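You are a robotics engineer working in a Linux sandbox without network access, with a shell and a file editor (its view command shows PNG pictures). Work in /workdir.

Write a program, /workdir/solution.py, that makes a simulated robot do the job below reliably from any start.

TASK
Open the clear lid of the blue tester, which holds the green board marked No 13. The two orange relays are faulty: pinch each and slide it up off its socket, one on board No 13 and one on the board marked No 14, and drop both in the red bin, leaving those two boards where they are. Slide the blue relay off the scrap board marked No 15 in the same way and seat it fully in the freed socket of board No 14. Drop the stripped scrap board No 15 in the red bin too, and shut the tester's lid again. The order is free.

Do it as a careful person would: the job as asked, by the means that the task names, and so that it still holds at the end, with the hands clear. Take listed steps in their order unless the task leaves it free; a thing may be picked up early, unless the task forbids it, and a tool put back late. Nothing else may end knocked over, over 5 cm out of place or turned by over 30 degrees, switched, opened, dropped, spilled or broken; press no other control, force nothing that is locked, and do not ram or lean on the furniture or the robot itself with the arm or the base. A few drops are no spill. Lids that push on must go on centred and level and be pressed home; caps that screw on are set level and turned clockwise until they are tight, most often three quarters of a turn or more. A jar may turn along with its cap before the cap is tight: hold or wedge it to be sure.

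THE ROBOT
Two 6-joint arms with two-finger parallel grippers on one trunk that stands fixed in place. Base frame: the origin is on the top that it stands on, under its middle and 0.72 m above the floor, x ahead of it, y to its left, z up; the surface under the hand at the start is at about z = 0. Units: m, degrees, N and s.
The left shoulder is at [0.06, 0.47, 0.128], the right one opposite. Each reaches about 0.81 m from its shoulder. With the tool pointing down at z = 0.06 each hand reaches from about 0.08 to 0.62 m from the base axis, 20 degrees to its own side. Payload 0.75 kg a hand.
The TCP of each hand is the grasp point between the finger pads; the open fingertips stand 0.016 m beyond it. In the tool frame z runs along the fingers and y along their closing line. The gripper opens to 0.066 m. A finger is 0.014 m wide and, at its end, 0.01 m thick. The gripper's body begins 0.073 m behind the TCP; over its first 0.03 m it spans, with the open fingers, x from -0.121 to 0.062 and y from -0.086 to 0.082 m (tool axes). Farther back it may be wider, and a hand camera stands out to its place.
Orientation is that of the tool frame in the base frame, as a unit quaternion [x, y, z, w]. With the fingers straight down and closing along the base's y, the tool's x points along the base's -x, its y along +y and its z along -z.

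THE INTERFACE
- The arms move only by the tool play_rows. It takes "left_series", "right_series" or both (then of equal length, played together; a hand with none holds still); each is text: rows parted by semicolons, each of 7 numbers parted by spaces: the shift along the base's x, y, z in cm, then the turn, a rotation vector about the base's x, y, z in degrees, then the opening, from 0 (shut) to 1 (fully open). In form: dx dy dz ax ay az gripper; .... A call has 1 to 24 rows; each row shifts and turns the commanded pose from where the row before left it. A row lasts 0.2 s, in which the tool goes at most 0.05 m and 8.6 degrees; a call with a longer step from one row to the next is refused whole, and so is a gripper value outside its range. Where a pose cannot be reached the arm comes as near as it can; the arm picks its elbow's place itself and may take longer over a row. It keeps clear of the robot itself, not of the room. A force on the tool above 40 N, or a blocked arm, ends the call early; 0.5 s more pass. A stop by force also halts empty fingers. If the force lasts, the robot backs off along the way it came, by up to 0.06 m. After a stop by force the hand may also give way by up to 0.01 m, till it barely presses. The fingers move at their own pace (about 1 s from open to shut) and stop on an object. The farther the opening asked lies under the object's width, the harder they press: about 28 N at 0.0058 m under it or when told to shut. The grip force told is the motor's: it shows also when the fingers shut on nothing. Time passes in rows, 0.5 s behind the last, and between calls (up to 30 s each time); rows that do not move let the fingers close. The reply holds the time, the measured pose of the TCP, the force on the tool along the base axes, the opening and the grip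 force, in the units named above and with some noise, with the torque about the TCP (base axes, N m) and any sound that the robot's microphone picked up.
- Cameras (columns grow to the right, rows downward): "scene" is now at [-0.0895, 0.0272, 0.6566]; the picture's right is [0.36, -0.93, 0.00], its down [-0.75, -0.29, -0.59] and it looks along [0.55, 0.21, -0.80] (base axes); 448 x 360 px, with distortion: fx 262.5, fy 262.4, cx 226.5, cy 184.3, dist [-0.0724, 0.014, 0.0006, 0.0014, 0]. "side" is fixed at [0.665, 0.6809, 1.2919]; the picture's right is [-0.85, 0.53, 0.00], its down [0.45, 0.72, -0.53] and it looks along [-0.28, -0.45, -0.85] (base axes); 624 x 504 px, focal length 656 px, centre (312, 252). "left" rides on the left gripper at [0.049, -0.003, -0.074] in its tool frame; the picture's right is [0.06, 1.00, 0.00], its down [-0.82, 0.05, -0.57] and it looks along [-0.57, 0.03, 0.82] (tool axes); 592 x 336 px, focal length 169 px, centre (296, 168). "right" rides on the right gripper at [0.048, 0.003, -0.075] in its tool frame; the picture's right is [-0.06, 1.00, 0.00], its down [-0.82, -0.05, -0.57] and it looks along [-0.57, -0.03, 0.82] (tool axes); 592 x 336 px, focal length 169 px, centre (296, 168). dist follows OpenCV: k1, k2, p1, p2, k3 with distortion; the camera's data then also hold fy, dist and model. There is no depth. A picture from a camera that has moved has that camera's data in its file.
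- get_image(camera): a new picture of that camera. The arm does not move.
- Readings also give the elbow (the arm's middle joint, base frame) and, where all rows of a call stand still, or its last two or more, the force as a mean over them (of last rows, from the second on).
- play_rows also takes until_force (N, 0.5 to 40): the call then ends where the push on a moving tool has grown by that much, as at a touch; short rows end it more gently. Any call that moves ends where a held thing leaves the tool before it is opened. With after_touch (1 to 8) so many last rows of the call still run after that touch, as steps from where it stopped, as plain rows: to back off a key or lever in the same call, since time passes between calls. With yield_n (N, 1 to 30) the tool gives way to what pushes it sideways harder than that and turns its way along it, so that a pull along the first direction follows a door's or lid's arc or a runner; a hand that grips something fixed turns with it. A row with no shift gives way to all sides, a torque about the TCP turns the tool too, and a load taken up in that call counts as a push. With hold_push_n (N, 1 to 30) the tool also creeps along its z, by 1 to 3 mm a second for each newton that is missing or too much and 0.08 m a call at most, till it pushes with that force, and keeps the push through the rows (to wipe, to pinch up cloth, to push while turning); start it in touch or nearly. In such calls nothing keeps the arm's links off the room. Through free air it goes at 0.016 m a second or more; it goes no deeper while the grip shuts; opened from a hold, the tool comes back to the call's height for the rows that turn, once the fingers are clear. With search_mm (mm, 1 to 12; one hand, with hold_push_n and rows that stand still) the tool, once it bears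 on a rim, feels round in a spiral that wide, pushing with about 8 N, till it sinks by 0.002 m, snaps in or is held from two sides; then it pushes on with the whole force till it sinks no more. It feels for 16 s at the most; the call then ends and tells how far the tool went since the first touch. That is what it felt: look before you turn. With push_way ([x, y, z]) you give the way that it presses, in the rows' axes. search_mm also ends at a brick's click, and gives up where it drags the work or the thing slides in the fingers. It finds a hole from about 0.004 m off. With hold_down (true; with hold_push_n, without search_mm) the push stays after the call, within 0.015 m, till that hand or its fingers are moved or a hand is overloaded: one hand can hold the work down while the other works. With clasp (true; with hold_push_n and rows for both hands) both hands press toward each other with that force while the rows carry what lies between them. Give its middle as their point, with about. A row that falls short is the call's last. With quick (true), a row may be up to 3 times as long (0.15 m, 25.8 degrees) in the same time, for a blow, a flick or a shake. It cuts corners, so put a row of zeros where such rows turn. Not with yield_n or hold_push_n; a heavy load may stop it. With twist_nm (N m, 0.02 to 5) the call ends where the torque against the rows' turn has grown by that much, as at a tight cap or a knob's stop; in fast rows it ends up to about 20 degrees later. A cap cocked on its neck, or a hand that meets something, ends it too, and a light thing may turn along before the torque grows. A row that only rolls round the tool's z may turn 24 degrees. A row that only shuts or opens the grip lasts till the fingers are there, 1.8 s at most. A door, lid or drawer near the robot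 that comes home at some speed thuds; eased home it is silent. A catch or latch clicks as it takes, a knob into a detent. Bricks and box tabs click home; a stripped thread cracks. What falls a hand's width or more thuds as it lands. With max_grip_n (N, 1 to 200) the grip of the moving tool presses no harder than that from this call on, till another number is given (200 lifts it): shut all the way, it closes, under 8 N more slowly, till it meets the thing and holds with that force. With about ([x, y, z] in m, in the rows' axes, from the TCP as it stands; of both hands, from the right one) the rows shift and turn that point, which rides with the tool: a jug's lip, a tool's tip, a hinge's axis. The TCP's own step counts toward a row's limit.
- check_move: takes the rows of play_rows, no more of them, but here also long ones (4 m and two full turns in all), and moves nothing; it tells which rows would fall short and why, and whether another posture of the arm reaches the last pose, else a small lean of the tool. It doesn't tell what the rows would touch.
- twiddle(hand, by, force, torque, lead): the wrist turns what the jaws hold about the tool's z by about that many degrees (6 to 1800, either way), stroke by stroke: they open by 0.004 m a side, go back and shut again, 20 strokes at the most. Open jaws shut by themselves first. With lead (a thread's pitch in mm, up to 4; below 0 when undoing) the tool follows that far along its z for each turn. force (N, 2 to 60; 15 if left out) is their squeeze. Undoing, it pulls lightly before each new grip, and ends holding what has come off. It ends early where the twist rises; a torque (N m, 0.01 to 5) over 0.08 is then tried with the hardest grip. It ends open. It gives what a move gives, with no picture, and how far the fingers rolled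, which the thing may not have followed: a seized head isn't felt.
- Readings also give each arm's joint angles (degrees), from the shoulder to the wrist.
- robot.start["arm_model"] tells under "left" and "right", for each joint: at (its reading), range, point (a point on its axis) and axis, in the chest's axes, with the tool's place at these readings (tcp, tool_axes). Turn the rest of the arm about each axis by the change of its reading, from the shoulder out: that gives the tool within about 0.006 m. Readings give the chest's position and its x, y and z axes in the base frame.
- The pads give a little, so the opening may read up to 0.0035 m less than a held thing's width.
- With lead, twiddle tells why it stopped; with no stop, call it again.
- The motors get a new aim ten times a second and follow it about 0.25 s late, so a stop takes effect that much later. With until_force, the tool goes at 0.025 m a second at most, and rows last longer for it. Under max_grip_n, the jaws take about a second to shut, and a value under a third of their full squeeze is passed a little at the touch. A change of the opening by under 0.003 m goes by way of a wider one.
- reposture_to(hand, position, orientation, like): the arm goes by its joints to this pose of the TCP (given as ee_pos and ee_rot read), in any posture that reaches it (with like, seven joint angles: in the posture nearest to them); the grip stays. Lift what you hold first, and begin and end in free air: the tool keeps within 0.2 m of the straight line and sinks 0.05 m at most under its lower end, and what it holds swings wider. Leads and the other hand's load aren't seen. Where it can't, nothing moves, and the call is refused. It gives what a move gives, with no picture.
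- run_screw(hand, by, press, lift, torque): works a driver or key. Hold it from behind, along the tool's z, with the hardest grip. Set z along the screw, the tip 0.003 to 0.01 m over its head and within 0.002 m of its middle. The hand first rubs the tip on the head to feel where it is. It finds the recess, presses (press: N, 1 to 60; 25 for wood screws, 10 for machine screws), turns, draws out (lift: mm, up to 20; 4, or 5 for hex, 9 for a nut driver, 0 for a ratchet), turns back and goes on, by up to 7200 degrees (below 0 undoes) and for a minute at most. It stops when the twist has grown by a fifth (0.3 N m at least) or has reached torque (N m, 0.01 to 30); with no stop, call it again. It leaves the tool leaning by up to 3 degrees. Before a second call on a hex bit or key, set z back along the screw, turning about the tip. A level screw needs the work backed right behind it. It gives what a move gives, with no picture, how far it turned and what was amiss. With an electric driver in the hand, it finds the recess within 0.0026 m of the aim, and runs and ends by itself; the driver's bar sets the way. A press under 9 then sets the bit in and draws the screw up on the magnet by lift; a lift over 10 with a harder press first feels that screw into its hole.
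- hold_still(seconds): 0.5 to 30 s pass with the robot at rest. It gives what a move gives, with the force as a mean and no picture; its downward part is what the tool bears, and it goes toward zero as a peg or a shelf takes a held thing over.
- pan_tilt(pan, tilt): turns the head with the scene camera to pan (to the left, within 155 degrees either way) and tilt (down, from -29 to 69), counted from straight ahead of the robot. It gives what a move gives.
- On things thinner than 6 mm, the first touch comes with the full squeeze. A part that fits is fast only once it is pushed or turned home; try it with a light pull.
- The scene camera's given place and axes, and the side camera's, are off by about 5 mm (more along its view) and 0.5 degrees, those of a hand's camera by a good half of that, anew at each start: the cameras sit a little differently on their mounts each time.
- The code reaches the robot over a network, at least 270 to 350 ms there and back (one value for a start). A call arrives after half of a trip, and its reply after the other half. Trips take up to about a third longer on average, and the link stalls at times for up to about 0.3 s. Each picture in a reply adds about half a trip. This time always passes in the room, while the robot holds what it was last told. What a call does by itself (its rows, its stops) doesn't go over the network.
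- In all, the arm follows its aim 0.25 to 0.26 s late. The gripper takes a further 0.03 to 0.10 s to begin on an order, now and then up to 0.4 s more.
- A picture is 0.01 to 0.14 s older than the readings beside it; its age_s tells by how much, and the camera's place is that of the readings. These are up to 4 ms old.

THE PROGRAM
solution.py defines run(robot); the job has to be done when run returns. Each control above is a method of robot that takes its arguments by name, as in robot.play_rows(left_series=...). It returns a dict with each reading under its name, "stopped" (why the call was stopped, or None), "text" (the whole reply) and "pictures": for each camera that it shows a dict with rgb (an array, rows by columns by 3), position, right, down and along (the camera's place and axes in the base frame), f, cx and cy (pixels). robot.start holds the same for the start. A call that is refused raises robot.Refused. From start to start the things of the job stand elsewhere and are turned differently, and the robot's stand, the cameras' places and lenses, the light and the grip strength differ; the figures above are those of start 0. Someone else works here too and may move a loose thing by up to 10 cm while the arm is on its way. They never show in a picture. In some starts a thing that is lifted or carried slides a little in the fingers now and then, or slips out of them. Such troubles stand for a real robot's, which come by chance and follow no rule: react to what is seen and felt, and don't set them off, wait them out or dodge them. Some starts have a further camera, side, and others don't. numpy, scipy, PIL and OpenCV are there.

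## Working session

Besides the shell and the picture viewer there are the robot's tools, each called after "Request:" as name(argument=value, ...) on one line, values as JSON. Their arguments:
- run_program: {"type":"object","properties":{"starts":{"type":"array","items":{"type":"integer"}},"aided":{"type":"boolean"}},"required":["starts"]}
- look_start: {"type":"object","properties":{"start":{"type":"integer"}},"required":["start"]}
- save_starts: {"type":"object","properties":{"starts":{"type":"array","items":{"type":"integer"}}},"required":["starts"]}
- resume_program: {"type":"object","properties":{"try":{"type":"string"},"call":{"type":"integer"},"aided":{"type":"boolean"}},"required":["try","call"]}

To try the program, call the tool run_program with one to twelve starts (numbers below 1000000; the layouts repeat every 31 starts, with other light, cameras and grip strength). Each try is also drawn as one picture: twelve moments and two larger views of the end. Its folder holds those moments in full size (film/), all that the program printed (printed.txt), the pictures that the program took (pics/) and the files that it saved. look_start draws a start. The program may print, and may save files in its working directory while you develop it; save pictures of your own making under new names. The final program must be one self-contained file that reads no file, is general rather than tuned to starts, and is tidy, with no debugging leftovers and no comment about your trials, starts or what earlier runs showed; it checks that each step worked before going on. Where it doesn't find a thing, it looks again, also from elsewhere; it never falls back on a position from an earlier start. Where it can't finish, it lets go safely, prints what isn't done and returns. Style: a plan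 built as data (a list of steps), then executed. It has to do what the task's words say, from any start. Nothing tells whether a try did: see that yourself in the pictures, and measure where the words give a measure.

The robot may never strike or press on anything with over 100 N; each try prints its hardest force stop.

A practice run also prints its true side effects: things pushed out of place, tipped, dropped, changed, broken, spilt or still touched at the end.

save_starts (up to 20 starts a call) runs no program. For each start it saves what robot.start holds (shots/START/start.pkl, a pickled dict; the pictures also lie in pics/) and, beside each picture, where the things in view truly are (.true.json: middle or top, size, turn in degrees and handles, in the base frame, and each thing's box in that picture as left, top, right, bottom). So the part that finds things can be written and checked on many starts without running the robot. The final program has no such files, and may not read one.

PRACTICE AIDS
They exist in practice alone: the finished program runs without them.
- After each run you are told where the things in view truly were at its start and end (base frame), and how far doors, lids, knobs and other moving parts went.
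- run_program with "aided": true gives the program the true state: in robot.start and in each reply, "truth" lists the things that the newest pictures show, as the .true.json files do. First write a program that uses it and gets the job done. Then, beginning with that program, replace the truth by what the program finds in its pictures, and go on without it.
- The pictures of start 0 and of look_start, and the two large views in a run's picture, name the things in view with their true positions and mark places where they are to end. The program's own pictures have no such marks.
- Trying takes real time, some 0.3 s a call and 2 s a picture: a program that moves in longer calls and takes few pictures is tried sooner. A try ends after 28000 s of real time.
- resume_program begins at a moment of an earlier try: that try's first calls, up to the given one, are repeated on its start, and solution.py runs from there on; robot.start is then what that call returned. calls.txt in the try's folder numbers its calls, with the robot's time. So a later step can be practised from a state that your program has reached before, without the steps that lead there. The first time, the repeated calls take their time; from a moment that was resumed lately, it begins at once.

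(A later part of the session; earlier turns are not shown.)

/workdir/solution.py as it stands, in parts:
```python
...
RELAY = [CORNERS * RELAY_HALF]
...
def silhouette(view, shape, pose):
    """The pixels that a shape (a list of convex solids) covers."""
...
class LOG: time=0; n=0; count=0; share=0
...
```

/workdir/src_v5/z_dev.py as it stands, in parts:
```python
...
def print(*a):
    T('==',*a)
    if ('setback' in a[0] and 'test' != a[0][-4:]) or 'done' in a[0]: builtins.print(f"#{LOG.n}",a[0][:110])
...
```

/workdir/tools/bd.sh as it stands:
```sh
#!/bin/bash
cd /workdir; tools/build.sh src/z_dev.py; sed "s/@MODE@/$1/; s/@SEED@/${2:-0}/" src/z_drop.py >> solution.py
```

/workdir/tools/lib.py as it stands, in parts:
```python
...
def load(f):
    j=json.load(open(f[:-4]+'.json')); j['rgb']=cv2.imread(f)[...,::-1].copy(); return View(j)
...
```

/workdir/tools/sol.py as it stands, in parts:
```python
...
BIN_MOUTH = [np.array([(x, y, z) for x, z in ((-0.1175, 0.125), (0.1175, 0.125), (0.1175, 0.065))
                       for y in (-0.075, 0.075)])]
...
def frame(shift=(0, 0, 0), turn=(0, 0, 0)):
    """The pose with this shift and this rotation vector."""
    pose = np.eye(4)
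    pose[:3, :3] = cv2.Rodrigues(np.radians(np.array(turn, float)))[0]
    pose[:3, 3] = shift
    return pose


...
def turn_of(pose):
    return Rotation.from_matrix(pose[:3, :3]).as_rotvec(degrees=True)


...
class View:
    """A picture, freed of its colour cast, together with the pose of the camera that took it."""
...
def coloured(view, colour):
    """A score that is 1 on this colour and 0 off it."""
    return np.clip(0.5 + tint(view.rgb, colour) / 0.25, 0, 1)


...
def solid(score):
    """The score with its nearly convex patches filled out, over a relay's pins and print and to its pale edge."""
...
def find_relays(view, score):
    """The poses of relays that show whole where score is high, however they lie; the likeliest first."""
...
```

Request:
run_program(starts=[100,107,119,120], aided=true)

```text
start 100: the program ran to its end; ended at 529 s after 250 calls; force stops 0; side effects: none; picture: runs/043_start100/film.png
truly, at the start (base frame, m): tester lid middle [0.386, 0.42, 0.089], turned to -0.0 degrees (shut 0.0, open 85.0); relay middle [0.392, 0.472, 0.069], turned -90.0 degrees; reject bin middle [0.221, -0.049, 0.063], turned 74.0 degrees; relay middle [0.222, 0.202, 0.017], turned -90.0 degrees; relay middle [0.382, 0.202, 0.017], turned -90.0 degrees; relay socket of board No 14 top [0.222, 0.202, 0.002], turned -90.0 degrees; circuit board middle [0.38, 0.15, 0.01], turned -90.0 degrees; lid middle [0.43, -0.47, 0.236], turned -90.0 degrees; deionised water bottle middle [0.43, -0.47, 0.122], turned -90.0 degrees; tester power switch middle [0.267, 0.335, 0.071], turned to 0.0 degrees (shut 0.0, open 90.0); tester start button middle [0.267, 0.385, 0.061], slid to -0.0 (shut 0.0, open 0.004); antistatic brush middle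 [0.27, -0.5, 0.018], turned -90.0 degrees; circuit board middle [0.39, 0.42, 0.062], turned -90.0 degrees; spare gripper jaw middle [0.26, -0.41, 0.006], turned -90.0 degrees; board tester middle [0.355, 0.42, 0.035], turned -90.0 degrees; circuit board middle [0.435, -0.66, 0.064], turned -90.0 degrees
truly, at the end (base frame, m): tester lid middle [0.386, 0.42, 0.089], turned to -0.0 degrees (shut 0.0, open 85.0); relay middle [0.178, -0.017, 0.02], turned -67.0 degrees; reject bin middle [0.221, -0.049, 0.063], turned 74.0 degrees; relay middle [0.241, -0.032, 0.019], turned 70.0 degrees; relay middle [0.382, 0.202, 0.017], turned -90.0 degrees; relay socket of board No 14 top [0.222, 0.202, 0.002], turned -90.0 degrees; circuit board middle [0.38, 0.15, 0.01], turned -90.0 degrees; lid middle [0.43, -0.47, 0.236], turned -90.0 degrees; circuit board middle [0.22, 0.15, 0.01], turned -90.0 degrees; deionised water bottle middle [0.43, -0.47, 0.122], turned -90.0 degrees; antistatic brush middle [0.27, -0.5, 0.018], turned -90.0 degrees; relay middle [0.285, -0.217, 0.019], turned -100.0 degrees; spare gripper jaw middle [0.26, -0.41, 0.006], turned -90.0 degrees; stock bin middle [0.315, -0.245, 0.063], turned -90.0 degrees; circuit board middle [0.435, -0.66, 0.064], turned -90.0 degrees; relay middle [0.29, -0.271, 0.019], turned -92.0 degrees
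truly, parts that move: tester lid turns from 0 (shut) to 85 (open) degrees: -0 at the start, -0 to 83.8 on the way, -0 at the end; tester power switch turns from 0 (shut) to 90 (open) degrees: 0 at the start, 0 to 0 on the way, 0 at the end; tester start button slides from 0 (shut) to 4 (open) mm: -0 at the start, -0 to -0 on the way, -0 at the end
#53 REL 0.76 z0.20 [0.142, 0.088, 0.016]-106.0/2 [0.223, 0.201, 0.017]-90.0/0 [0.382, 0.202, 0.017]-90.0/0
#83 REL 0.23 z0.20 [0.099, 0.297, 0.016]170.0/90 [0.223, 0.201, 0.017]-90.0/0 [0.382, 0.202, 0.017]-90.0/0
#155 REL 0.54 z0.20 [0.178, -0.017, 0.02]-30.0/90 [0.264, 0.07, 0.017]99.0/170 [0.382, 0.202, 0.017]-90.0/0
#186 REL 0.64 z0.20 [0.178, -0.017, 0.02]-41.0/90 [0.306, 0.044, 0.015]99.0/180 [0.382, 0.202, 0.017]-90.0/0
#212   setback: stopped in row 9 (left hand): the held thing left the tool; the commanded pose is now the measured 
#250 All done.

start 107: the program ran to its end; ended at 678 s after 349 calls; force stops 1, the hardest at 40 N; side effects: tester was pushed out of place; picture: runs/043_start107/film.png
truly, at the start (base frame, m): tester lid middle [0.386, 0.37, 0.089], turned to -0.0 degrees (shut 0.0, open 85.0); relay middle [0.392, 0.422, 0.069], turned -90.0 degrees; reject bin middle [0.416, -0.1, 0.063], turned -107.0 degrees; relay middle [0.222, 0.152, 0.017], turned -90.0 degrees; relay middle [0.382, 0.152, 0.017], turned -90.0 degrees; relay socket of board No 14 top [0.222, 0.152, 0.002], turned -90.0 degrees; circuit board middle [0.38, 0.1, 0.01], turned -90.0 degrees; lid middle [0.43, -0.52, 0.236], turned -90.0 degrees; deionised water bottle middle [0.43, -0.52, 0.122], turned -90.0 degrees; tester power switch middle [0.267, 0.285, 0.071], turned to 0.0 degrees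 (shut 0.0, open 90.0); tester start button middle [0.267, 0.335, 0.061], slid to -0.0 (shut 0.0, open 0.004); antistatic brush middle [0.27, -0.55, 0.018], turned -90.0 degrees; spare gripper jaw middle [0.26, -0.46, 0.006], turned -90.0 degrees; circuit board middle [0.39, 0.37, 0.062], turned -90.0 degrees; stock bin middle [0.315, -0.295, 0.063], turned -90.0 degrees; board tester middle [0.355, 0.37, 0.035], turned -90.0 degrees
truly, at the end (base frame, m): tester lid middle [0.536, 0.384, 0.151], turned to 85.0 degrees (shut 0.0, open 85.0); relay middle [0.586, 0.26, 0.025], turned 35.0 degrees; reject bin middle [0.416, -0.1, 0.063], turned -107.0 degrees; relay middle [0.4, -0.103, 0.02], turned -139.0 degrees; relay middle [0.388, 0.144, 0.017], turned -91.0 degrees; relay socket of board No 14 top [0.222, 0.151, 0.002], turned -90.0 degrees; circuit board middle [0.385, 0.093, 0.01], turned -91.0 degrees; lid middle [0.43, -0.52, 0.236], turned -90.0 degrees; circuit board middle [0.22, 0.099, 0.01], turned -90.0 degrees; deionised water bottle middle [0.43, -0.52, 0.122], turned -90.0 degrees; board tester plug middle [0.558, 0.05, 0.046], turned -90.0 degrees; relay middle [0.285, -0.267, 0.019], turned -100.0 degrees; relay middle [0.365, -0.269, 0.019], turned -84.0 degrees; tester power switch middle [0.377, 0.208, 0.071], turned to 0.0 degrees (shut 0.0, open 90.0); stock bin middle [0.315, -0.295, 0.063], turned -90.0 degrees; antistatic brush middle [0.27, -0.55, 0.018], turned -90.0 degrees
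truly, parts that move: tester lid turns from 0 (shut) to 85 (open) degrees: -0 at the start, -0 to 85 on the way, 85 at the end; tester power switch turns from 0 (shut) to 90 (open) degrees: 0 at the start, 0 to 0 on the way, 0 at the end; tester start button slides from 0 (shut) to 4 (open) mm: -0 at the start, -0 to -0 on the way, -0 at the end; loader magazine door turns from 0 (shut) to 90 (open) degrees: 0 at the start, 0 to 0 on the way, 0 at the end
#56 REL 0.80 z0.19 [0.37, 0.016, 0.017]-103.0/8 [0.222, 0.152, 0.017]-90.0/0 [0.382, 0.152, 0.017]-90.0/0
#85 REL 0.35 z0.20 [0.54, 0.248, 0.025]26.0/90 [0.222, 0.152, 0.017]-90.0/0 [0.382, 0.152, 0.017]-90.0/0
#99   setback: stopped in row 12 (left hand): the force on the tool passed its limit at 40 N (the readings are fro
#147   setback: the relay shows neither in the bin nor on the bench
#194   setback: the relay shows neither in the bin nor on the bench
#218   setback: board No 13 did not show where it was last seen
#233   setback: a pose is out of reach
#244   setback: a pose is out of reach
#251   setback: a pose is out of reach
#258   setback: a pose is out of reach
#265   setback: a pose is out of reach
#272   setback: a pose is out of reach
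#279   setback: a pose is out of reach
#286   setback: a pose is out of reach
#293   setback: a pose is out of reach
#300   setback: a pose is out of reach
#307   setback: a pose is out of reach
#314   setback: a pose is out of reach
#321   setback: a pose is out of reach
#349 Not done: drop the relay of board No 13 in the bin; shut the tester's lid

start 119: the program ran to its end; ended at 1071 s after 528 calls; force stops 0; side effects: none; picture: runs/043_start119/film.png
truly, at the start (base frame, m): tester lid middle [0.386, 0.37, 0.089], turned to -0.0 degrees (shut 0.0, open 85.0); relay middle [0.392, 0.422, 0.069], turned -90.0 degrees; reject bin middle [0.262, -0.125, 0.063], turned 88.0 degrees; relay middle [0.222, 0.152, 0.017], turned -90.0 degrees; relay middle [0.382, 0.152, 0.017], turned -90.0 degrees; relay socket of board No 14 top [0.222, 0.152, 0.002], turned -90.0 degrees; circuit board middle [0.38, 0.1, 0.01], turned -90.0 degrees; lid middle [0.43, -0.52, 0.236], turned -90.0 degrees; tester power switch middle [0.267, 0.285, 0.071], turned to 0.0 degrees (shut 0.0, open 90.0); deionised water bottle middle [0.43, -0.52, 0.122], turned -90.0 degrees; tester start button middle [0.267, 0.335, 0.061], slid to -0.0 (shut 0.0, open 0.004); circuit board middle [0.39, 0.37, 0.062], turned -90.0 degrees; board tester middle [0.355, 0.37, 0.035], turned -90.0 degrees; antistatic brush middle [0.27, -0.55, 0.018], turned -90.0 degrees; spare gripper jaw middle [0.26, -0.46, 0.006], turned -90.0 degrees; stock bin middle [0.315, -0.295, 0.063], turned -90.0 degrees
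truly, at the end (base frame, m): tester lid middle [0.386, 0.37, 0.09], turned to 0.6 degrees (shut 0.0, open 85.0); relay middle [0.191, -0.14, 0.019], turned -172.0 degrees; reject bin middle [0.26, -0.144, 0.063], turned 88.0 degrees; relay middle [0.254, 0.009, 0.018], turned -66.0 degrees; relay middle [0.382, 0.152, 0.017], turned -90.0 degrees; relay socket of board No 14 top [0.222, 0.152, 0.002], turned -90.0 degrees; circuit board middle [0.38, 0.1, 0.01], turned -90.0 degrees; circuit board middle [0.22, 0.1, 0.01], turned -90.0 degrees; lid middle [0.43, -0.52, 0.236], turned -90.0 degrees; tester power switch middle [0.267, 0.285, 0.071], turned to 0.0 degrees (shut 0.0, open 90.0); deionised water bottle middle [0.43, -0.52, 0.122], turned -90.0 degrees; tester start button middle [0.267, 0.335, 0.061], slid to -0.0 (shut 0.0, open 0.004); board tester cord middle [0.513, 0.148, 0.009]; board tester plug middle [0.558, 0.05, 0.046], turned -90.0 degrees; antistatic brush middle [0.27, -0.55, 0.018], turned -90.0 degrees; spare gripper jaw middle [0.26, -0.46, 0.006], turned -90.0 degrees
truly, parts that move: tester lid turns from 0 (shut) to 85 (open) degrees: -0 at the start, -0 to 81.8 on the way, 0.6 at the end; tester power switch turns from 0 (shut) to 90 (open) degrees: 0 at the start, 0 to 0 on the way, 0 at the end; tester start button slides from 0 (shut) to 4 (open) mm: -0 at the start, -0 to -0 on the way, -0 at the end
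#53 REL 0.87 z0.20 [0.283, -0.011, 0.015]64.0/0 [0.222, 0.152, 0.017]-90.0/0 [0.382, 0.152, 0.017]-90.0/0
#76   setback: the fingers are empty
#98   setback: the fingers are empty
#114   setback: the orange relay is no longer where it was seen
#138   setback: the fingers are empty
#167 REL 0.54 z0.20 [0.341, -0.014, 0.015]103.0/0 [0.222, 0.152, 0.017]-90.0/0 [0.382, 0.152, 0.017]-90.0/0
#248 REL 0.99 z0.18 [0.191, -0.14, 0.019]-172.0/0 [0.249, -0.002, 0.016]86.0/90 [0.382, 0.152, 0.017]-90.0/0
#275   setback: stopped in row 15 (left hand): the held thing left the tool; the commanded pose is now the measured
#302   setback: stopped in row 13 (left hand): the held thing left the tool; the commanded pose is now the measured
#322   setback: the arm fell short of its aim
#343   setback: the arm fell short of its aim
#364   setback: the arm fell short of its aim
#390   setback: stopped in row 11 (left hand): the held thing left the tool; the commanded pose is now the measured
#408   setback: a joint would pass its end
#426   setback: the arm fell short of its aim
#445   setback: the arm fell short of its aim
#466   setback: the arm fell short of its aim
#485   setback: the arm fell short of its aim
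#505   setback: the arm fell short of its aim
#524   setback: the arm fell short of its aim
#528 Not done: drop the relay of board No 14 in the bin

start 120: the program ran to its end; ended at 418 s after 197 calls; force stops 0; side effects: none; picture: runs/043_start120/film.png
truly, at the start (base frame, m): tester lid middle [0.386, 0.47, 0.089], turned to -0.0 degrees (shut 0.0, open 85.0); relay middle [0.392, 0.522, 0.069], turned -90.0 degrees; reject bin middle [0.462, -0.004, 0.063], turned 94.0 degrees; relay middle [0.222, 0.252, 0.017], turned -90.0 degrees; relay middle [0.382, 0.252, 0.017], turned -90.0 degrees; relay socket of board No 14 top [0.222, 0.252, 0.002], turned -90.0 degrees; circuit board middle [0.38, 0.2, 0.01], turned -90.0 degrees; lid middle [0.43, -0.42, 0.236], turned -90.0 degrees; deionised water bottle middle [0.43, -0.42, 0.122], turned -90.0 degrees; tester power switch middle [0.267, 0.385, 0.071], turned to 0.0 degrees (shut 0.0, open 90.0); antistatic brush middle [0.27, -0.45, 0.018], turned -90.0 degrees; tester start button middle [0.267, 0.435, 0.061], slid to -0.0 (shut 0.0, open 0.004); circuit board middle [0.435, -0.61, 0.064], turned -90.0 degrees; spare gripper jaw middle [0.26, -0.36, 0.006], turned -90.0 degrees; circuit board middle [0.475, -0.61, 0.064], turned -90.0 degrees; circuit board middle [0.39, 0.47, 0.062], turned -90.0 degrees
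truly, at the end (base frame, m): tester lid middle [0.386, 0.47, 0.089], turned to -0.0 degrees (shut 0.0, open 85.0); relay middle [0.439, 0.018, 0.019], turned 72.0 degrees; reject bin middle [0.462, -0.008, 0.063], turned 96.0 degrees; relay middle [0.522, 0.038, 0.029], turned -140.0 degrees; relay middle [0.382, 0.253, 0.017], turned -90.0 degrees; relay socket of board No 14 top [0.222, 0.252, 0.002], turned -90.0 degrees; circuit board middle [0.38, 0.201, 0.01], turned -90.0 degrees; lid middle [0.43, -0.42, 0.236], turned -90.0 degrees; relay middle [0.365, -0.169, 0.019], turned -84.0 degrees; deionised water bottle middle [0.43, -0.42, 0.122], turned -90.0 degrees; board tester plug middle [0.558, 0.15, 0.046], turned -90.0 degrees; stock bin middle [0.315, -0.195, 0.063], turned -90.0 degrees; relay middle [0.285, -0.167, 0.019], turned -100.0 degrees; circuit board middle [0.22, 0.2, 0.01], turned -90.0 degrees; relay middle [0.37, -0.223, 0.019], turned -76.0 degrees; relay middle [0.29, -0.221, 0.019], turned -92.0 degrees
truly, parts that move: tester lid turns from 0 (shut) to 85 (open) degrees: -0 at the start, -0 to 82.7 on the way, -0 at the end; tester power switch turns from 0 (shut) to 90 (open) degrees: 0 at the start, 0 to 0 on the way, 0 at the end; tester start button slides from 0 (shut) to 4 (open) mm: -0 at the start, -0 to -0 on the way, -0 at the end; loader magazine door turns from 0 (shut) to 90 (open) degrees: 0 at the start, 0 to 0 on the way, 0 at the end
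#55 REL 0.36 z0.20 [0.439, 0.018, 0.019]72.0/180 [0.222, 0.252, 0.017]-90.0/0 [0.382, 0.252, 0.017]-90.0/0 [0.365, -0.169, 0.019]-84.0/0
#135 REL 0.36 z0.20 [0.439, 0.018, 0.019]72.0/180 [0.38, 0.141, 0.018]137.0/1 [0.382, 0.252, 0.017]-90.0/0 [0.365, -0.169, 0.019]-84.0/0
#162 REL 0.99 z0.19 [0.439, 0.018, 0.019]72.0/180 [0.379, 0.118, 0.018]94.0/83 [0.382, 0.253, 0.017]-90.0/0
#197 All done.
```

```bash
cd /workdir && cat tools/tr.sh; W=230 tools/tr.sh 043_start107 84 106 a | cut -c1-260
```

```text
#!/bin/bash
# tr.sh run from to [all]
f=/workdir/runs/$1/trace.txt
pat="TEXT\|truth\| to \["; [ "$4" = m ] && pat="truth"; [ "$4" = t ] && pat="TEXT\| to \["; [ "$4" = a ] && pat="zzzz"
awk -v a=${2:-0} -v b=${3:-9999} '{n=substr($1,2)+0; if(n>=a&&n<=b)print}' $f | grep -v "$pat" | cut -c1-${W:-170}
#84 t178 TEXT ['heard: thud']
#86 t180       truth relay[0.54, 0.248, 0.025]26.0/90 relay[0.222, 0.152, 0.017]-90.0/0 relay[0.382, 0.152, 0.017]-90.0/0 circu[0.38, 0.1, 0.01]-90.0/0 circu[0.22, 0.1, 0.01]-90.0/0
#86 t180 ==   setback: test
#88 t184  to [373.8  32.6 246.5] lean 33 err [-1.3  0.2  1.7][-0.3  0.4 -0.2] op 66.3
#91 t188  to [373.3  33.  248.3] lean 33 err [ 0.  -0.1  0.3][ 0.1 -0.1  0. ] op 66.3
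#92 t188       truth relay[0.54, 0.248, 0.025]26.0/90 relay[0.222, 0.152, 0.017]-90.0/0 relay[0.382, 0.152, 0.017]-90.0/0 circu[0.38, 0.1, 0.01]-90.0/0 circu[0.22, 0.1, 0.01]-90.0/0
#93 t194  to [360.   32.9 210. ] lean 8 err [-2.5 -1.3  7.3][-0.6  0.2 -0.1] op 66.3
#94 t194       truth relay[0.54, 0.248, 0.025]26.0/90 relay[0.222, 0.152, 0.017]-90.0/0 relay[0.382, 0.152, 0.017]-90.0/0 circu[0.38, 0.1, 0.01]-90.0/0 circu[0.22, 0.1, 0.01]-90.0/0
#95 t194       truth relay[0.54, 0.248, 0.025]26.0/90 relay[0.222, 0.152, 0.017]-90.0/0 relay[0.382, 0.152, 0.017]-90.0/0 circu[0.38, 0.1, 0.01]-90.0/0 circu[0.22, 0.1, 0.01]-90.0/0
#96 t198  to [360.  236.1 210. ] lean 0 err [ 0.2 -2.  -5.5][-0.1  0.1  0.1] op 66.3
#97 t198       truth relay[0.54, 0.248, 0.025]26.0/90 relay[0.222, 0.152, 0.017]-90.0/0 relay[0.382, 0.152, 0.017]-90.0/0 circu[0.38, 0.1, 0.01]-90.0/0 circu[0.39, 0.37, 0.062]-90.0/0 circu[0.22, 0.1, 0.01]-90.0/0
#98 t198       truth relay[0.54, 0.248, 0.025]26.0/90 relay[0.222, 0.152, 0.017]-90.0/0 relay[0.382, 0.152, 0.017]-90.0/0 circu[0.38, 0.1, 0.01]-90.0/0 circu[0.39, 0.37, 0.062]-90.0/0 circu[0.22, 0.1, 0.01]-90.0/0
#99 t203 TEXT ['stopped in row 12 (left hand): the force on the tool passed its limit at 40 N (the readings are from after the stop); the commanded pose is now the measured one']
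#99 t203 ==   setback: stopped in row 12 (left hand): the force on the tool passed its limit at 40 N (the readings are from after the stop); the commanded pose is now the measured one
#102 t207  to [531.  240.7 272.6] lean 16 err [-1.2 -2.2 -3.2][-0.   0.4 -0.6] op 66.3
#105 t211  to [529.6 238.6 270.9] lean 16 err [-0.4 -1.1  0.2][-0.2  0.1 -0.3] op 66.3
#106 t211       truth relay[0.586, 0.26, 0.025]35.0/90 relay[0.222, 0.152, 0.017]-90.0/0 relay[0.388, 0.144, 0.017]-91.0/0 circu[0.385, 0.093, 0.01]-91.0/0 circu[0.45, 0.339, 0.062]-63.0/0
```

View /workdir/runs/043_start107/film.png

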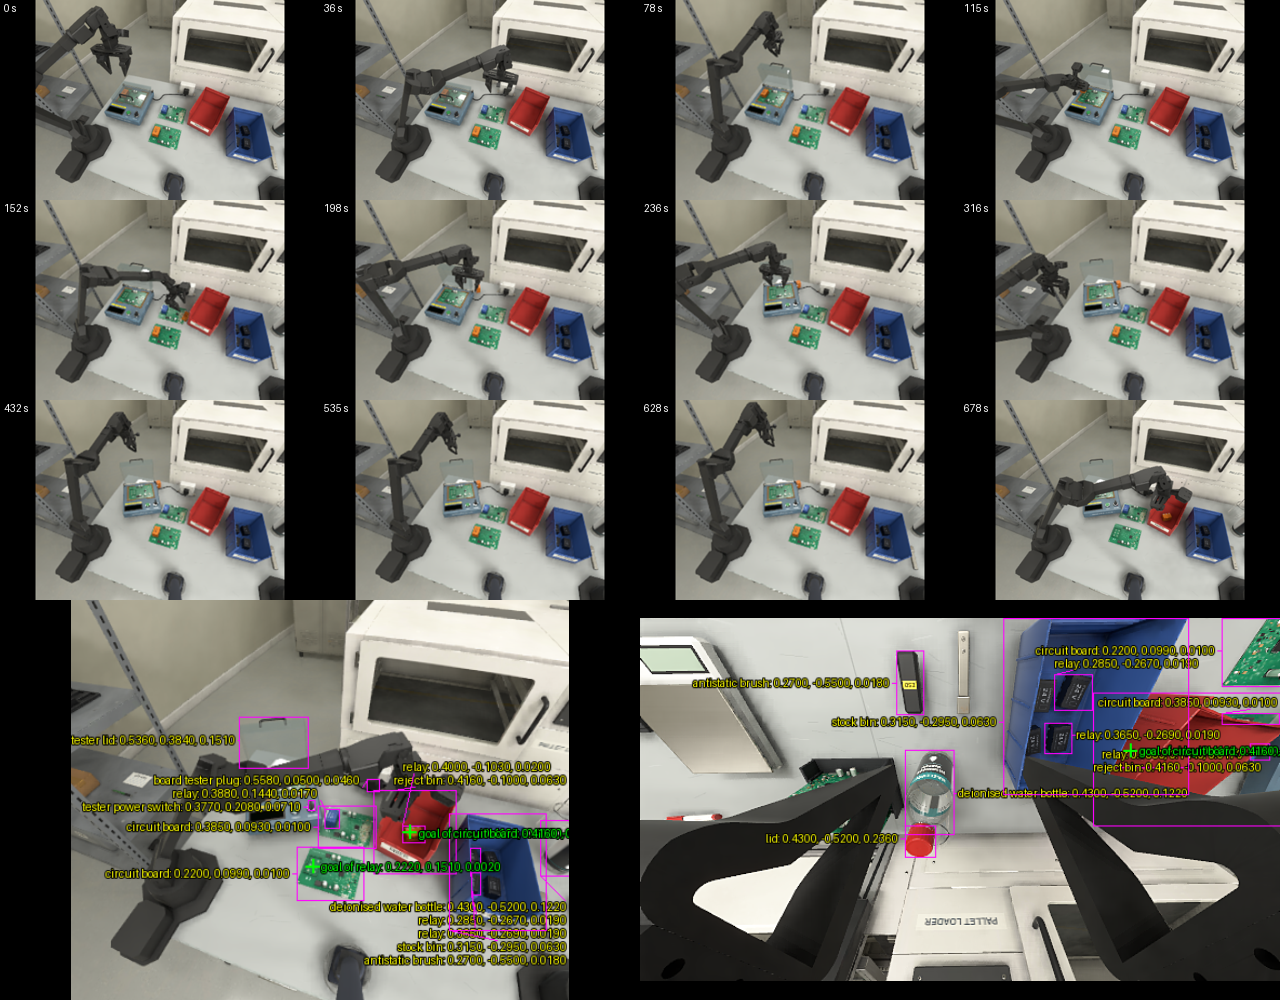

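```bash
cd /workdir && W=200 tools/tr.sh 043_start119 62 78 a | sed 's/relay\[0.222.*//' | cut -c1-170; echo ......; W=200 tools/tr.sh 043_start119 308 324 a | sed 's/relay\[0.382.*//' | cut -c1-330
```

```text
#62 t145       truth relay[0.283, -0.011, 0.015]64.0/0 
#63 t145       truth relay[0.283, -0.011, 0.015]64.0/0 
#64 t149  to [261.9   8.6 150.7] lean 0 err [ 2.3  1.2 -3.4][ 0.3 -0.1  0.1] op 66.2
#65 t149       truth relay[0.283, -0.011, 0.015]64.0/0 
#65 t149     stray [271.1   5.1  23.6][ -1.6   0.6 -22.8]
#66 t149 TEXT ['every row is in reach']
#67 t157  to [285.1  37.6  88.7] lean 27 err [-1.5 -0.9 -0.8][ 0.3 -0.1 -0. ] op 66.2
#69 t158       truth relay[0.283, -0.011, 0.015]64.0/0 
#69 t158     present 0.79
#70 t161  to [286.1  15.2  57.3] lean 28 err [ 2.  -0.9  0.7][-0.2 -0.4 -0. ] op 66.2
#71 t161       truth relay[0.283, -0.013, 0.015]63.0/0 
#71 t161     present 0.71
#72 t164  to [281.5   1.8  35.9] lean 29 err [ 8.8 -4.7 21.1][-2.5 -1.9  0. ] op 66.2
#73 t166  to [281.5   1.8  35.9] lean 29 err [ 8.7 -4.7 20.9][-2.2 -2.1 -0.1] op 66.3
#74 t169  to [281.5   1.8  35.9] lean 29 err [ 8.3 -5.1 21. ][-2.3 -2.   0.3] op 66.3
#75 t171  to [281.5   1.8  35.9] lean 29 err [ 7.7 -5.4 21. ][-2.7 -1.8  0.3] op 66.3
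#76 t173 ==   setback: the fingers are empty
#78 t178  to [289.2  27.8  87.3] lean 28 err [ -5.2   2.7 -10.3][ 1.8  0.9 -0.1] op 24.3
......
#308 t663  to [241.9  66.2 190. ] lean 45 err [-2.7  4.6  2.2][-0.3  0.1 -0. ] op 66.2
#309 t663       truth relay[0.191, -0.14, 0.019]-172.0/0 relay[0.258, 0.013, 0.018]-67.0/83 
#310 t668  to [249.2  70.8 210. ] lean 0 err [-1.7  0.5  3.1][-0.3 -0.2 -0.4] op 66.2
#311 t668       truth relay[0.191, -0.14, 0.019]-172.0/0 relay[0.258, 0.013, 0.018]-67.0/83 
#312 t668       truth relay[0.191, -0.14, 0.019]-172.0/0 relay[0.258, 0.013, 0.018]-67.0/83 
#313 t673  to [247.5  20.5 149.9] lean 0 err [-0.7  1.   0.7][ 0.1  0.2 -0.4] op 66.2
#314 t673       truth relay[0.191, -0.14, 0.019]-172.0/0 relay[0.258, 0.013, 0.018]-67.0/83 
#314 t673     stray [252.8  21.9  18.1][ 4.8  5.2 31.6]
#315 t673 TEXT ['every row is in reach']
#316 t680  to [235.1  58.   82.3] lean 38 err [-1.4 -1.1 -1.8][ 0.3  0.1 -0.1] op 66.2
#318 t681       truth relay[0.191, -0.14, 0.019]-172.0/0 relay[0.258, 0.013, 0.018]-67.0/83 
#318 t681     present 0.96
#319 t685  to [259.7  45.6  51.6] lean 41 err [-0.  -2.3  4.7][-0.3 -0.2  0. ] op 66.2
#320 t687  to [259.7  45.6  51.6] lean 41 err [-1.6 -1.   0.1][-0.1  0.3  0.1] op 66.2
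#321 t687       truth relay[0.191, -0.14, 0.019]-172.0/0 relay[0.258, 0.013, 0.018]-67.0/83 
#321 t687     present 0.95
#322 t689 TEXT ["left hand out of reach, approached as far as the arm can: row 4 (row 4: the arm can't take that pose from this posture; short by 0.006 m and 1.0 degrees)"]
#322 t689 ==   setback: the arm fell short of its aim
```

View /workdir/runs/043_start119/film.png

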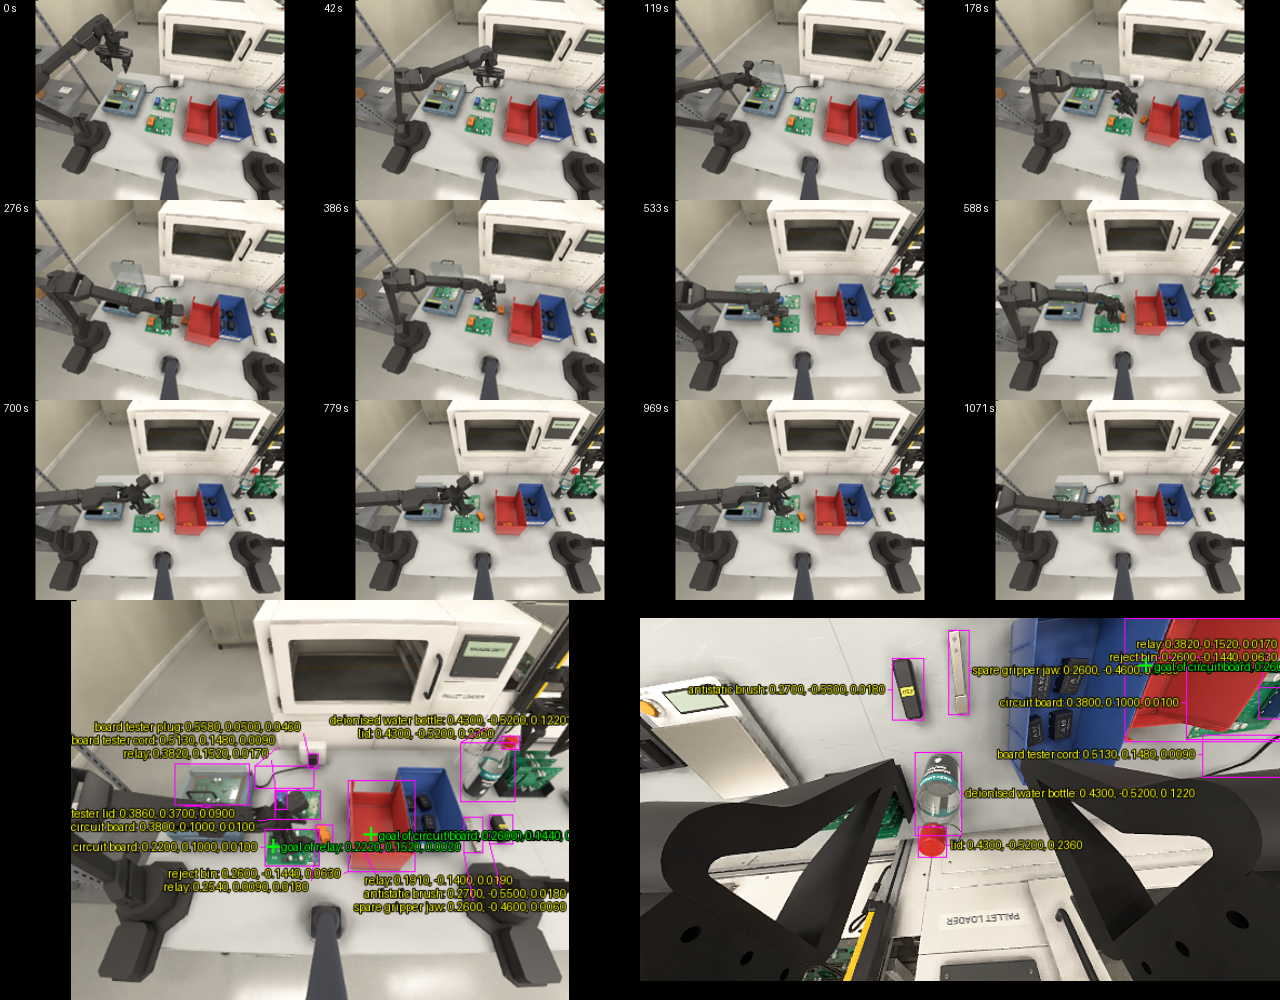

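```bash
cd /workdir && ls runs/043_start119/pics | grep -E "^0(6[3-9]|7[0-2])|^31[0-9]|^32[0-2]" | tr '\n' ' '; ls runs/043_start119/pics | head -20 | tr '\n' ' '; cat tools/m.py; cat tools/py
```

```text
064_left.json 064_left.png 065_scene.json 065_scene.png 071_scene.json 071_scene.png 319_scene.json 319_scene.png 321_left.json 321_left.png 322_left.json 322_left.png 000_left.json 000_left.png 000_right.json 000_right.png 000_scene.json 000_scene.png 000_side.json 000_side.png 004_scene.json 004_scene.png 006_left.json 006_left.png 008_left.json 008_left.png 011_scene.json 011_scene.png 013_left.json 013_left.png 015_left.json 015_left.png import sys, cv2, numpy as np, os
# m.py out cols scale files...
out=sys.argv[1]; n=int(sys.argv[2]); sc=float(sys.argv[3]); ims=[]
for f in sys.argv[4:]:
    crop=None
    if '@' in f: f,c=f.split('@'); crop=[int(a) for a in c.split(',')]
    im=cv2.imread(f)
    if crop: im=im[crop[1]:crop[3],crop[0]:crop[2]]
    im=cv2.resize(im,None,fx=sc,fy=sc,interpolation=cv2.INTER_CUBIC)
    cv2.putText(im,os.path.basename(f)[:-4],(5,15),0,0.5,(0,255,255),1); ims.append(im)
H=max(i.shape[0] for i in ims); W=max(i.shape[1] for i in ims)
ims=[cv2.copyMakeBorder(i,0,H-i.shape[0],0,W-i.shape[1],0) for i in ims]
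while len(ims)%n: ims.append(ims[0]*0)
cv2.imwrite(out,np.vstack([np.hstack(ims[k:k+n]) for k in range(0,len(ims),n)]))
#!/bin/bash
PYTHONPATH=/workdir/tools:$PYTHONPATH OMP_NUM_THREADS=1 OPENBLAS_NUM_THREADS=1 exec python "$@"
```

```bash
cd /workdir && ls runs/043_start119/pics/*_left.png | xargs -n1 basename | tr '\n' ' ' | cut -c1-900; echo; sed -n 60,74p runs/043_start119/calls.txt
```

```text
000_left.png 006_left.png 008_left.png 013_left.png 015_left.png 018_left.png 019_left.png 020_left.png 028_left.png 044_left.png 052_left.png 056_left.png 064_left.png 080_left.png 081_left.png 084_left.png 089_left.png 091_left.png 106_left.png 107_left.png 110_left.png 115_left.png 119_left.png 131_left.png 132_left.png 134_left.png 140_left.png 148_left.png 149_left.png 151_left.png 157_left.png 160_left.png 174_left.png 175_left.png 177_left.png 183_left.png 185_left.png 206_left.png 207_left.png 209_left.png 214_left.png 218_left.png 236_left.png 241_left.png 243_left.png 249_left.png 265_left.png 271_left.png 273_left.png 280_left.png 293_left.png 294_left.png 296_left.png 301_left.png 303_left.png 321_left.png 322_left.png 324_left.png 328_left.png 331_left.png 349_left.png 350_left.png 352_left.png 356_left.png 359_left.png 370_left.png 371_left.png 373_left.png 377_left.png 381

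60 141.7 s get_image
61 145.2 s play_rows
62 145.6 s get_image
63 146.1 s get_image
64 149.3 s play_rows
65 149.7 s get_image
66 151.1 s check_move
67 156.6 s play_rows
68 157.8 s play_rows
69 158.2 s get_image
70 161.0 s play_rows
71 161.4 s get_image
72 164.1 s play_rows
73 166.4 s play_rows
74 168.8 s play_rows
```

```bash
cd /workdir && p=runs/043_start119/pics; tools/py tools/m.py view/a.png 2 1.1 $p/081_left.png $p/084_left.png $p/089_left.png $p/091_left.png
```

```text
(no output)
```

View /workdir/view/a.png

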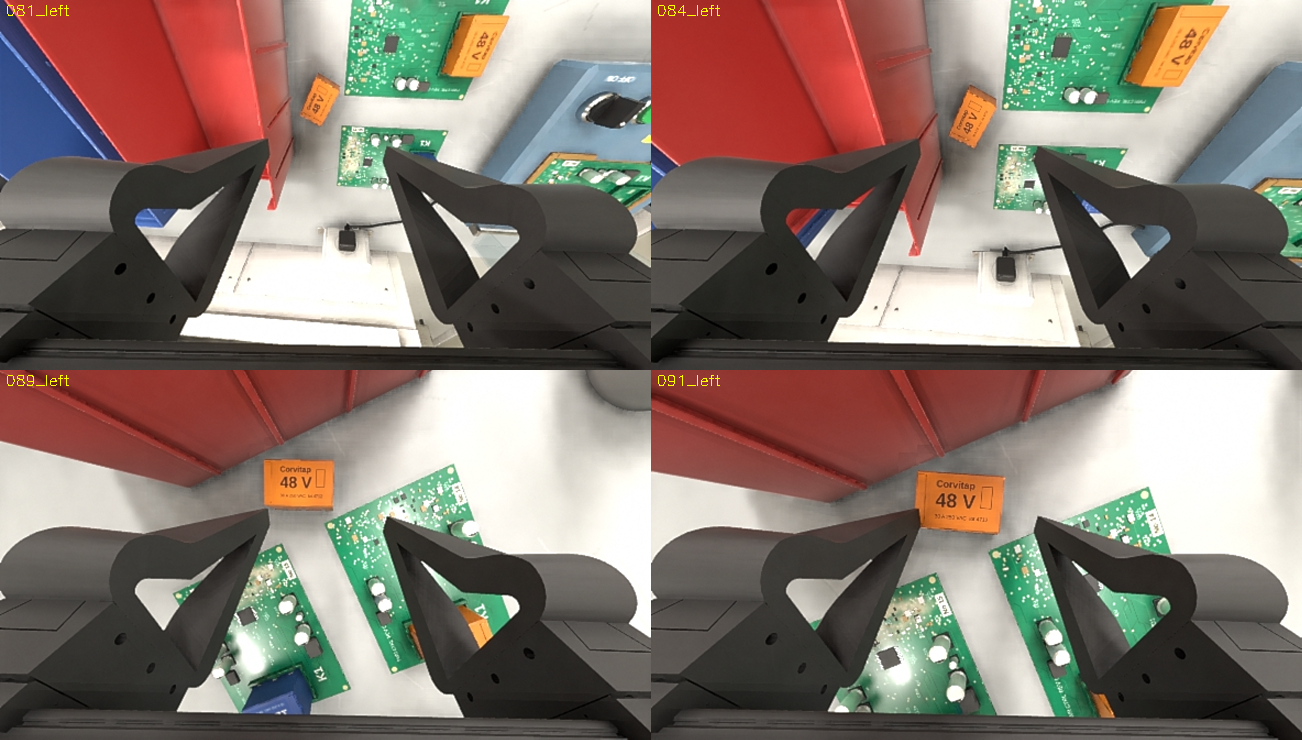

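```bash
cd /workdir && cat > src/z_dump.py <<'EOF'

# pictures of the fits of loose relays
_ov=overlap
def overlap(view,score,shape,pose,patch=False):
    r=_ov(view,score,shape,pose,patch)
    if shape is RELAY and (patch is False or r>0.78):
        im=view.rgb.clip(0,255).astype(np.uint8).copy(); im[score>0.5]=(255,255,0)
        c,_=cv2.findContours(silhouette(view,shape,pose),cv2.RETR_LIST,cv2.CHAIN_APPROX_NONE); cv2.drawContours(im,c,-1,(0,0,255),1)
        cv2.imwrite(f'fit_{LOG.n:03d}.png',im[...,::-1])
    return r
EOF
tools/bd.sh orange 7; cat src/z_dump.py >> solution.py; echo "TRIES=2; PLAN=PLAN[:3]" >> solution.py
```

```text
(no output)
```

Request:
run_program(starts=[119], aided=true)

```text
start 119: the program ran to its end; ended at 203 s after 89 calls; force stops 0; side effects: none; picture: runs/044_start119/film.png
truly, at the start (base frame, m): tester lid middle [0.386, 0.37, 0.089], turned to -0.0 degrees (shut 0.0, open 85.0); relay middle [0.392, 0.422, 0.069], turned -90.0 degrees; reject bin middle [0.262, -0.125, 0.063], turned 88.0 degrees; relay middle [0.222, 0.152, 0.017], turned -90.0 degrees; relay middle [0.382, 0.152, 0.017], turned -90.0 degrees; relay socket of board No 14 top [0.222, 0.152, 0.002], turned -90.0 degrees; circuit board middle [0.38, 0.1, 0.01], turned -90.0 degrees; lid middle [0.43, -0.52, 0.236], turned -90.0 degrees; tester power switch middle [0.267, 0.285, 0.071], turned to 0.0 degrees (shut 0.0, open 90.0); deionised water bottle middle [0.43, -0.52, 0.122], turned -90.0 degrees; tester start button middle [0.267, 0.335, 0.061], slid to -0.0 (shut 0.0, open 0.004); circuit board middle [0.39, 0.37, 0.062], turned -90.0 degrees; board tester middle [0.355, 0.37, 0.035], turned -90.0 degrees; antistatic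 brush middle [0.27, -0.55, 0.018], turned -90.0 degrees; spare gripper jaw middle [0.26, -0.46, 0.006], turned -90.0 degrees; stock bin middle [0.315, -0.295, 0.063], turned -90.0 degrees
truly, at the end (base frame, m): tester lid middle [0.483, 0.37, 0.152], turned to 81.7 degrees (shut 0.0, open 85.0); relay middle [0.226, 0.105, 0.018], turned 78.0 degrees; reject bin middle [0.262, -0.125, 0.063], turned 89.0 degrees; relay middle [0.22, 0.163, 0.017], turned -89.0 degrees; relay middle [0.382, 0.152, 0.017], turned -90.0 degrees; relay socket of board No 14 top [0.221, 0.162, 0.002], turned -89.0 degrees; circuit board middle [0.38, 0.1, 0.01], turned -90.0 degrees; circuit board middle [0.219, 0.11, 0.01], turned -89.0 degrees; lid middle [0.43, -0.52, 0.236], turned -90.0 degrees; tester power switch middle [0.267, 0.285, 0.071], turned to 0.0 degrees (shut 0.0, open 90.0); tester start button middle [0.267, 0.335, 0.061], slid to -0.0 (shut 0.0, open 0.004); deionised water bottle middle [0.43, -0.52, 0.122], turned -90.0 degrees; board tester cord middle [0.513, 0.148, 0.009]; board tester middle [0.355, 0.37, 0.035], turned -90.0 degrees; circuit board middle [0.39, 0.369, 0.062], turned -90.0 degrees; antistatic brush middle [0.27, -0.55, 0.018], turned -90.0 degrees
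truly, parts that move: tester lid turns from 0 (shut) to 85 (open) degrees: -0 at the start, -0 to 81.7 on the way, 81.7 at the end; tester power switch turns from 0 (shut) to 90 (open) degrees: 0 at the start, 0 to 0 on the way, 0 at the end; tester start button slides from 0 (shut) to 4 (open) mm: -0 at the start, -0 to -0 on the way, -0 at the end
#55 REL 0.71 z0.20 [0.226, 0.103, 0.018]77.0/90 [0.22, 0.163, 0.017]-89.0/0 [0.382, 0.152, 0.017]-90.0/0
#85   setback: stopped in row 11 (left hand): the held thing left the tool; the commanded pose is now the measured
#89 Not done: drop the relay of board No 13 in the bin
```

```bash
cd /workdir && md5sum solution.py tools/final_31of31.py tools/sol.py && tail -n 2 solution.py && ls runs | tail -3 && ls runs/044_start119 | tr '\n' ' '; echo; W=200 tools/tr.sh 044_start119 55 89 m | cut -c1-150; echo; W=200 tools/tr.sh 043_start119 0 60 t | grep -E "board|bin|mount" | cut -c1-110
```

```text
1e9f6ed7651bae469ef0a635464f5320  solution.py
8802c285130f4e858b7e66fe07bbeea8  tools/final_31of31.py
8802c285130f4e858b7e66fe07bbeea8  tools/sol.py
    return r
TRIES=2; PLAN=PLAN[:3]
043_start119
043_start120
044_start119
calls.txt film film.png fit_065.png fit_067.png fit_070.png fit_072.png fit_076.png fit_078.png pics printed.txt solution.py trace.txt 
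#56 t141 ==   setback: test
#58 t146  to [245.5   2.1 256.5] lean 21 err [ 1.6  0.1 -5.6][0.8 0.  0.4] op 63.1
#61 t150  to [247.1   1.8 251.2] lean 20 err [0.8 0.8 0. ][ 0.1 -0.2  0.4] op 66.3
#63 t154  to [257.9   2.6 210. ] lean 0 err [  0.6  -1.5 -10.7][ 1.  -0.1  0.7] op 66.3
#66 t160  to [189.1 202.  126.1] lean 0 err [0.3 0.4 1.4][ 0.1 -0.2 -0.1] op 66.3
#68 t164  to [227.   92.1 210. ] lean 0 err [-1.2  2.6  2.2][-0.3 -0.4 -0.2] op 66.3
#71 t169  to [203.  119.8 127.8] lean 0 err [ 0.7 -0.9 -2.1][ 0.1 -0.2 -0.1] op 66.3
#72 t169     stray [215.  117.5  24.6][0.7 3.4 0.2]
#73 t169 TEXT ['every row is in reach']
#74 t175  to [219.  116.6  99.1] lean 1 err [-2.1  0.5 -0.4][-0.   0.1 -0.1] op 66.3
#77 t180  to [222.5 114.2  64.4] lean 1 err [-1.3 -1.1  1.2][-0.  -0.  -0.2] op 55.9
#79 t183  to [226.8 111.6  39.6] lean 7 err [ 1.1 -1.3  0.5][ 0.  -0.  -0.1] op 55.9
#80 t185  to [226.8 111.6  39.6] lean 7 err [ 0.9 -1.1  0.9][-0.2 -0.2  0.2] op 55.9
#81 t187  to [226.8 111.6  39.6] lean 7 err [0.  0.3 0.2][ 0.1 -0.1 -0. ] op 55.9
#83 t191  to [227.  111.6  43.7] lean 6 err [ 0.6 -0.1 -0.8][ 0.2 -0.1 -0.1] op 28.9
#84 t193  to [227.  111.6  48.7] lean 6 err [ 0.2 -1.6  1.1][-0.2  0.1  0.1] op 28.9
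#85 t196 TEXT ['stopped in row 11 (left hand): the held thing left the tool; the commanded pose is now the measured one']
#85 t196 ==   setback: stopped in row 11 (left hand): the held thing left the tool; the commanded pose is now the measured one
#88 t202  to [232.7 109.  131.6] lean 6 err [ 1.3  2.2 -1.1][ 0.  -0.1  0.2] op 24.3
#89 t203 == Not done: drop the relay of board No 13 in the bin

#0 t0 == find the boards and the bin
#7 t10     board 71 [192.5 103.1  -5.3][-1.3  6.3  2.9]
#12 t22     board 8 None
#12 t22     board 63 [396.2 358.2  54.7][-4.6 -3.3  3.2]
#15 t36     board 58 [367.9 118.    2.4][2.3 2.5 2.1]
#16 t36     mount [ 49.2  -3.2 -81. ][-28.1 -26.6  83.7] 0.6384615384615384
#17 t36     watch_bin True 0.71 [ 269.3 -131.7   -0. ][-0.   0.  -3.2]
#22 t55     board 67 [-2.8  2.9  2.3][0.6 0.5 0.3]
#33 t83     board 55 [ 7.2 -1.8  0. ][-0.2 -1.3 -3.1]
#34 t87 == drop the relay of board No 13 in the bin
#39 t98     board 69 [ 6.3  8.7 -4.5][-0.4  0.2  4.6]
#42 t104     board 55 [ 1.8  2.4 -0.4][ 0.5 -0.3  0.9]
#48 t117     board 55 [-0.9 -2.7 -0.6][-0.3  0.1 -0.3]
#49 t117     watch_bin False 0.71 [ 269.3 -131.7   -0. ][-0.   0.  -3.2]
```

```bash
cd /workdir && p=runs/044_start119; tools/py tools/m.py view/a.png 3 1.3 $p/fit_065.png@140,0,460,200 $p/fit_067.png@140,0,460,200 $p/fit_070.png@140,0,460,200 $p/fit_072.png@140,0,460,200 $p/fit_076.png@140,0,460,200 $p/fit_078.png@140,0,460,200
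cat > /tmp/o1.py <<'EOF'
import json, sol, numpy as np, cv2
from sol import *
from PIL import Image
np.set_printoptions(precision=1,suppress=True)
ims=[]
for n in ('081','084','089','091'):
    j=json.load(open(f'/workdir/runs/043_start119/pics/{n}_left.json')); j['rgb']=np.array(Image.open(f'/workdir/runs/043_start119/pics/{n}_left.png').convert('RGB'))
    v=View(j); raw=coloured(v,'orange'); s=solid(raw.copy())
    m=silhouette(v,BIN_MOUTH,frame((0.2693,-0.1317,0),(0,0,-3.2)))>0
    im=j['rgb'].copy(); im[s>0.5]=(255,255,0); im[m]=im[m]//2
    for p in find_relays(v,s)[:1]:
        print(n,v.camera[:3,3]*1000,p[:3,3]*1000,turn_of(p),overlap(v,s,RELAY,p))
        c,_=cv2.findContours(silhouette(v,RELAY,p),cv2.RETR_LIST,cv2.CHAIN_APPROX_NONE); cv2.drawContours(im,c,-1,(0,0,255),1)
    ims.append(im[:200,100:460,::-1])
cv2.imwrite('/workdir/view/b.png',cv2.resize(np.vstack([np.hstack(ims[:2]),np.hstack(ims[2:])]),None,fx=1.5,fy=1.5))
EOF
tools/py /tmp/o1.py
```

```text
081 [217.4  19.7 276.1] [196.7 150.7  19.4] [ -2.4  -4.1 178.8] 0.9312019425333873
084 [217.6  14.  218.8] [198.8 151.8  17.4] [8.6 4.7 1.3] 0.9429682436811406
089 [285.6  36.5 172.1] [283.5 -11.2  25.2] [ -7.3   4.5 -20.8] 0.9507087628865979
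091 [290.2  16.8 141.7] [287.6 -13.   21.6] [  5.3   5.1 158.1] 0.9534417464914234
```

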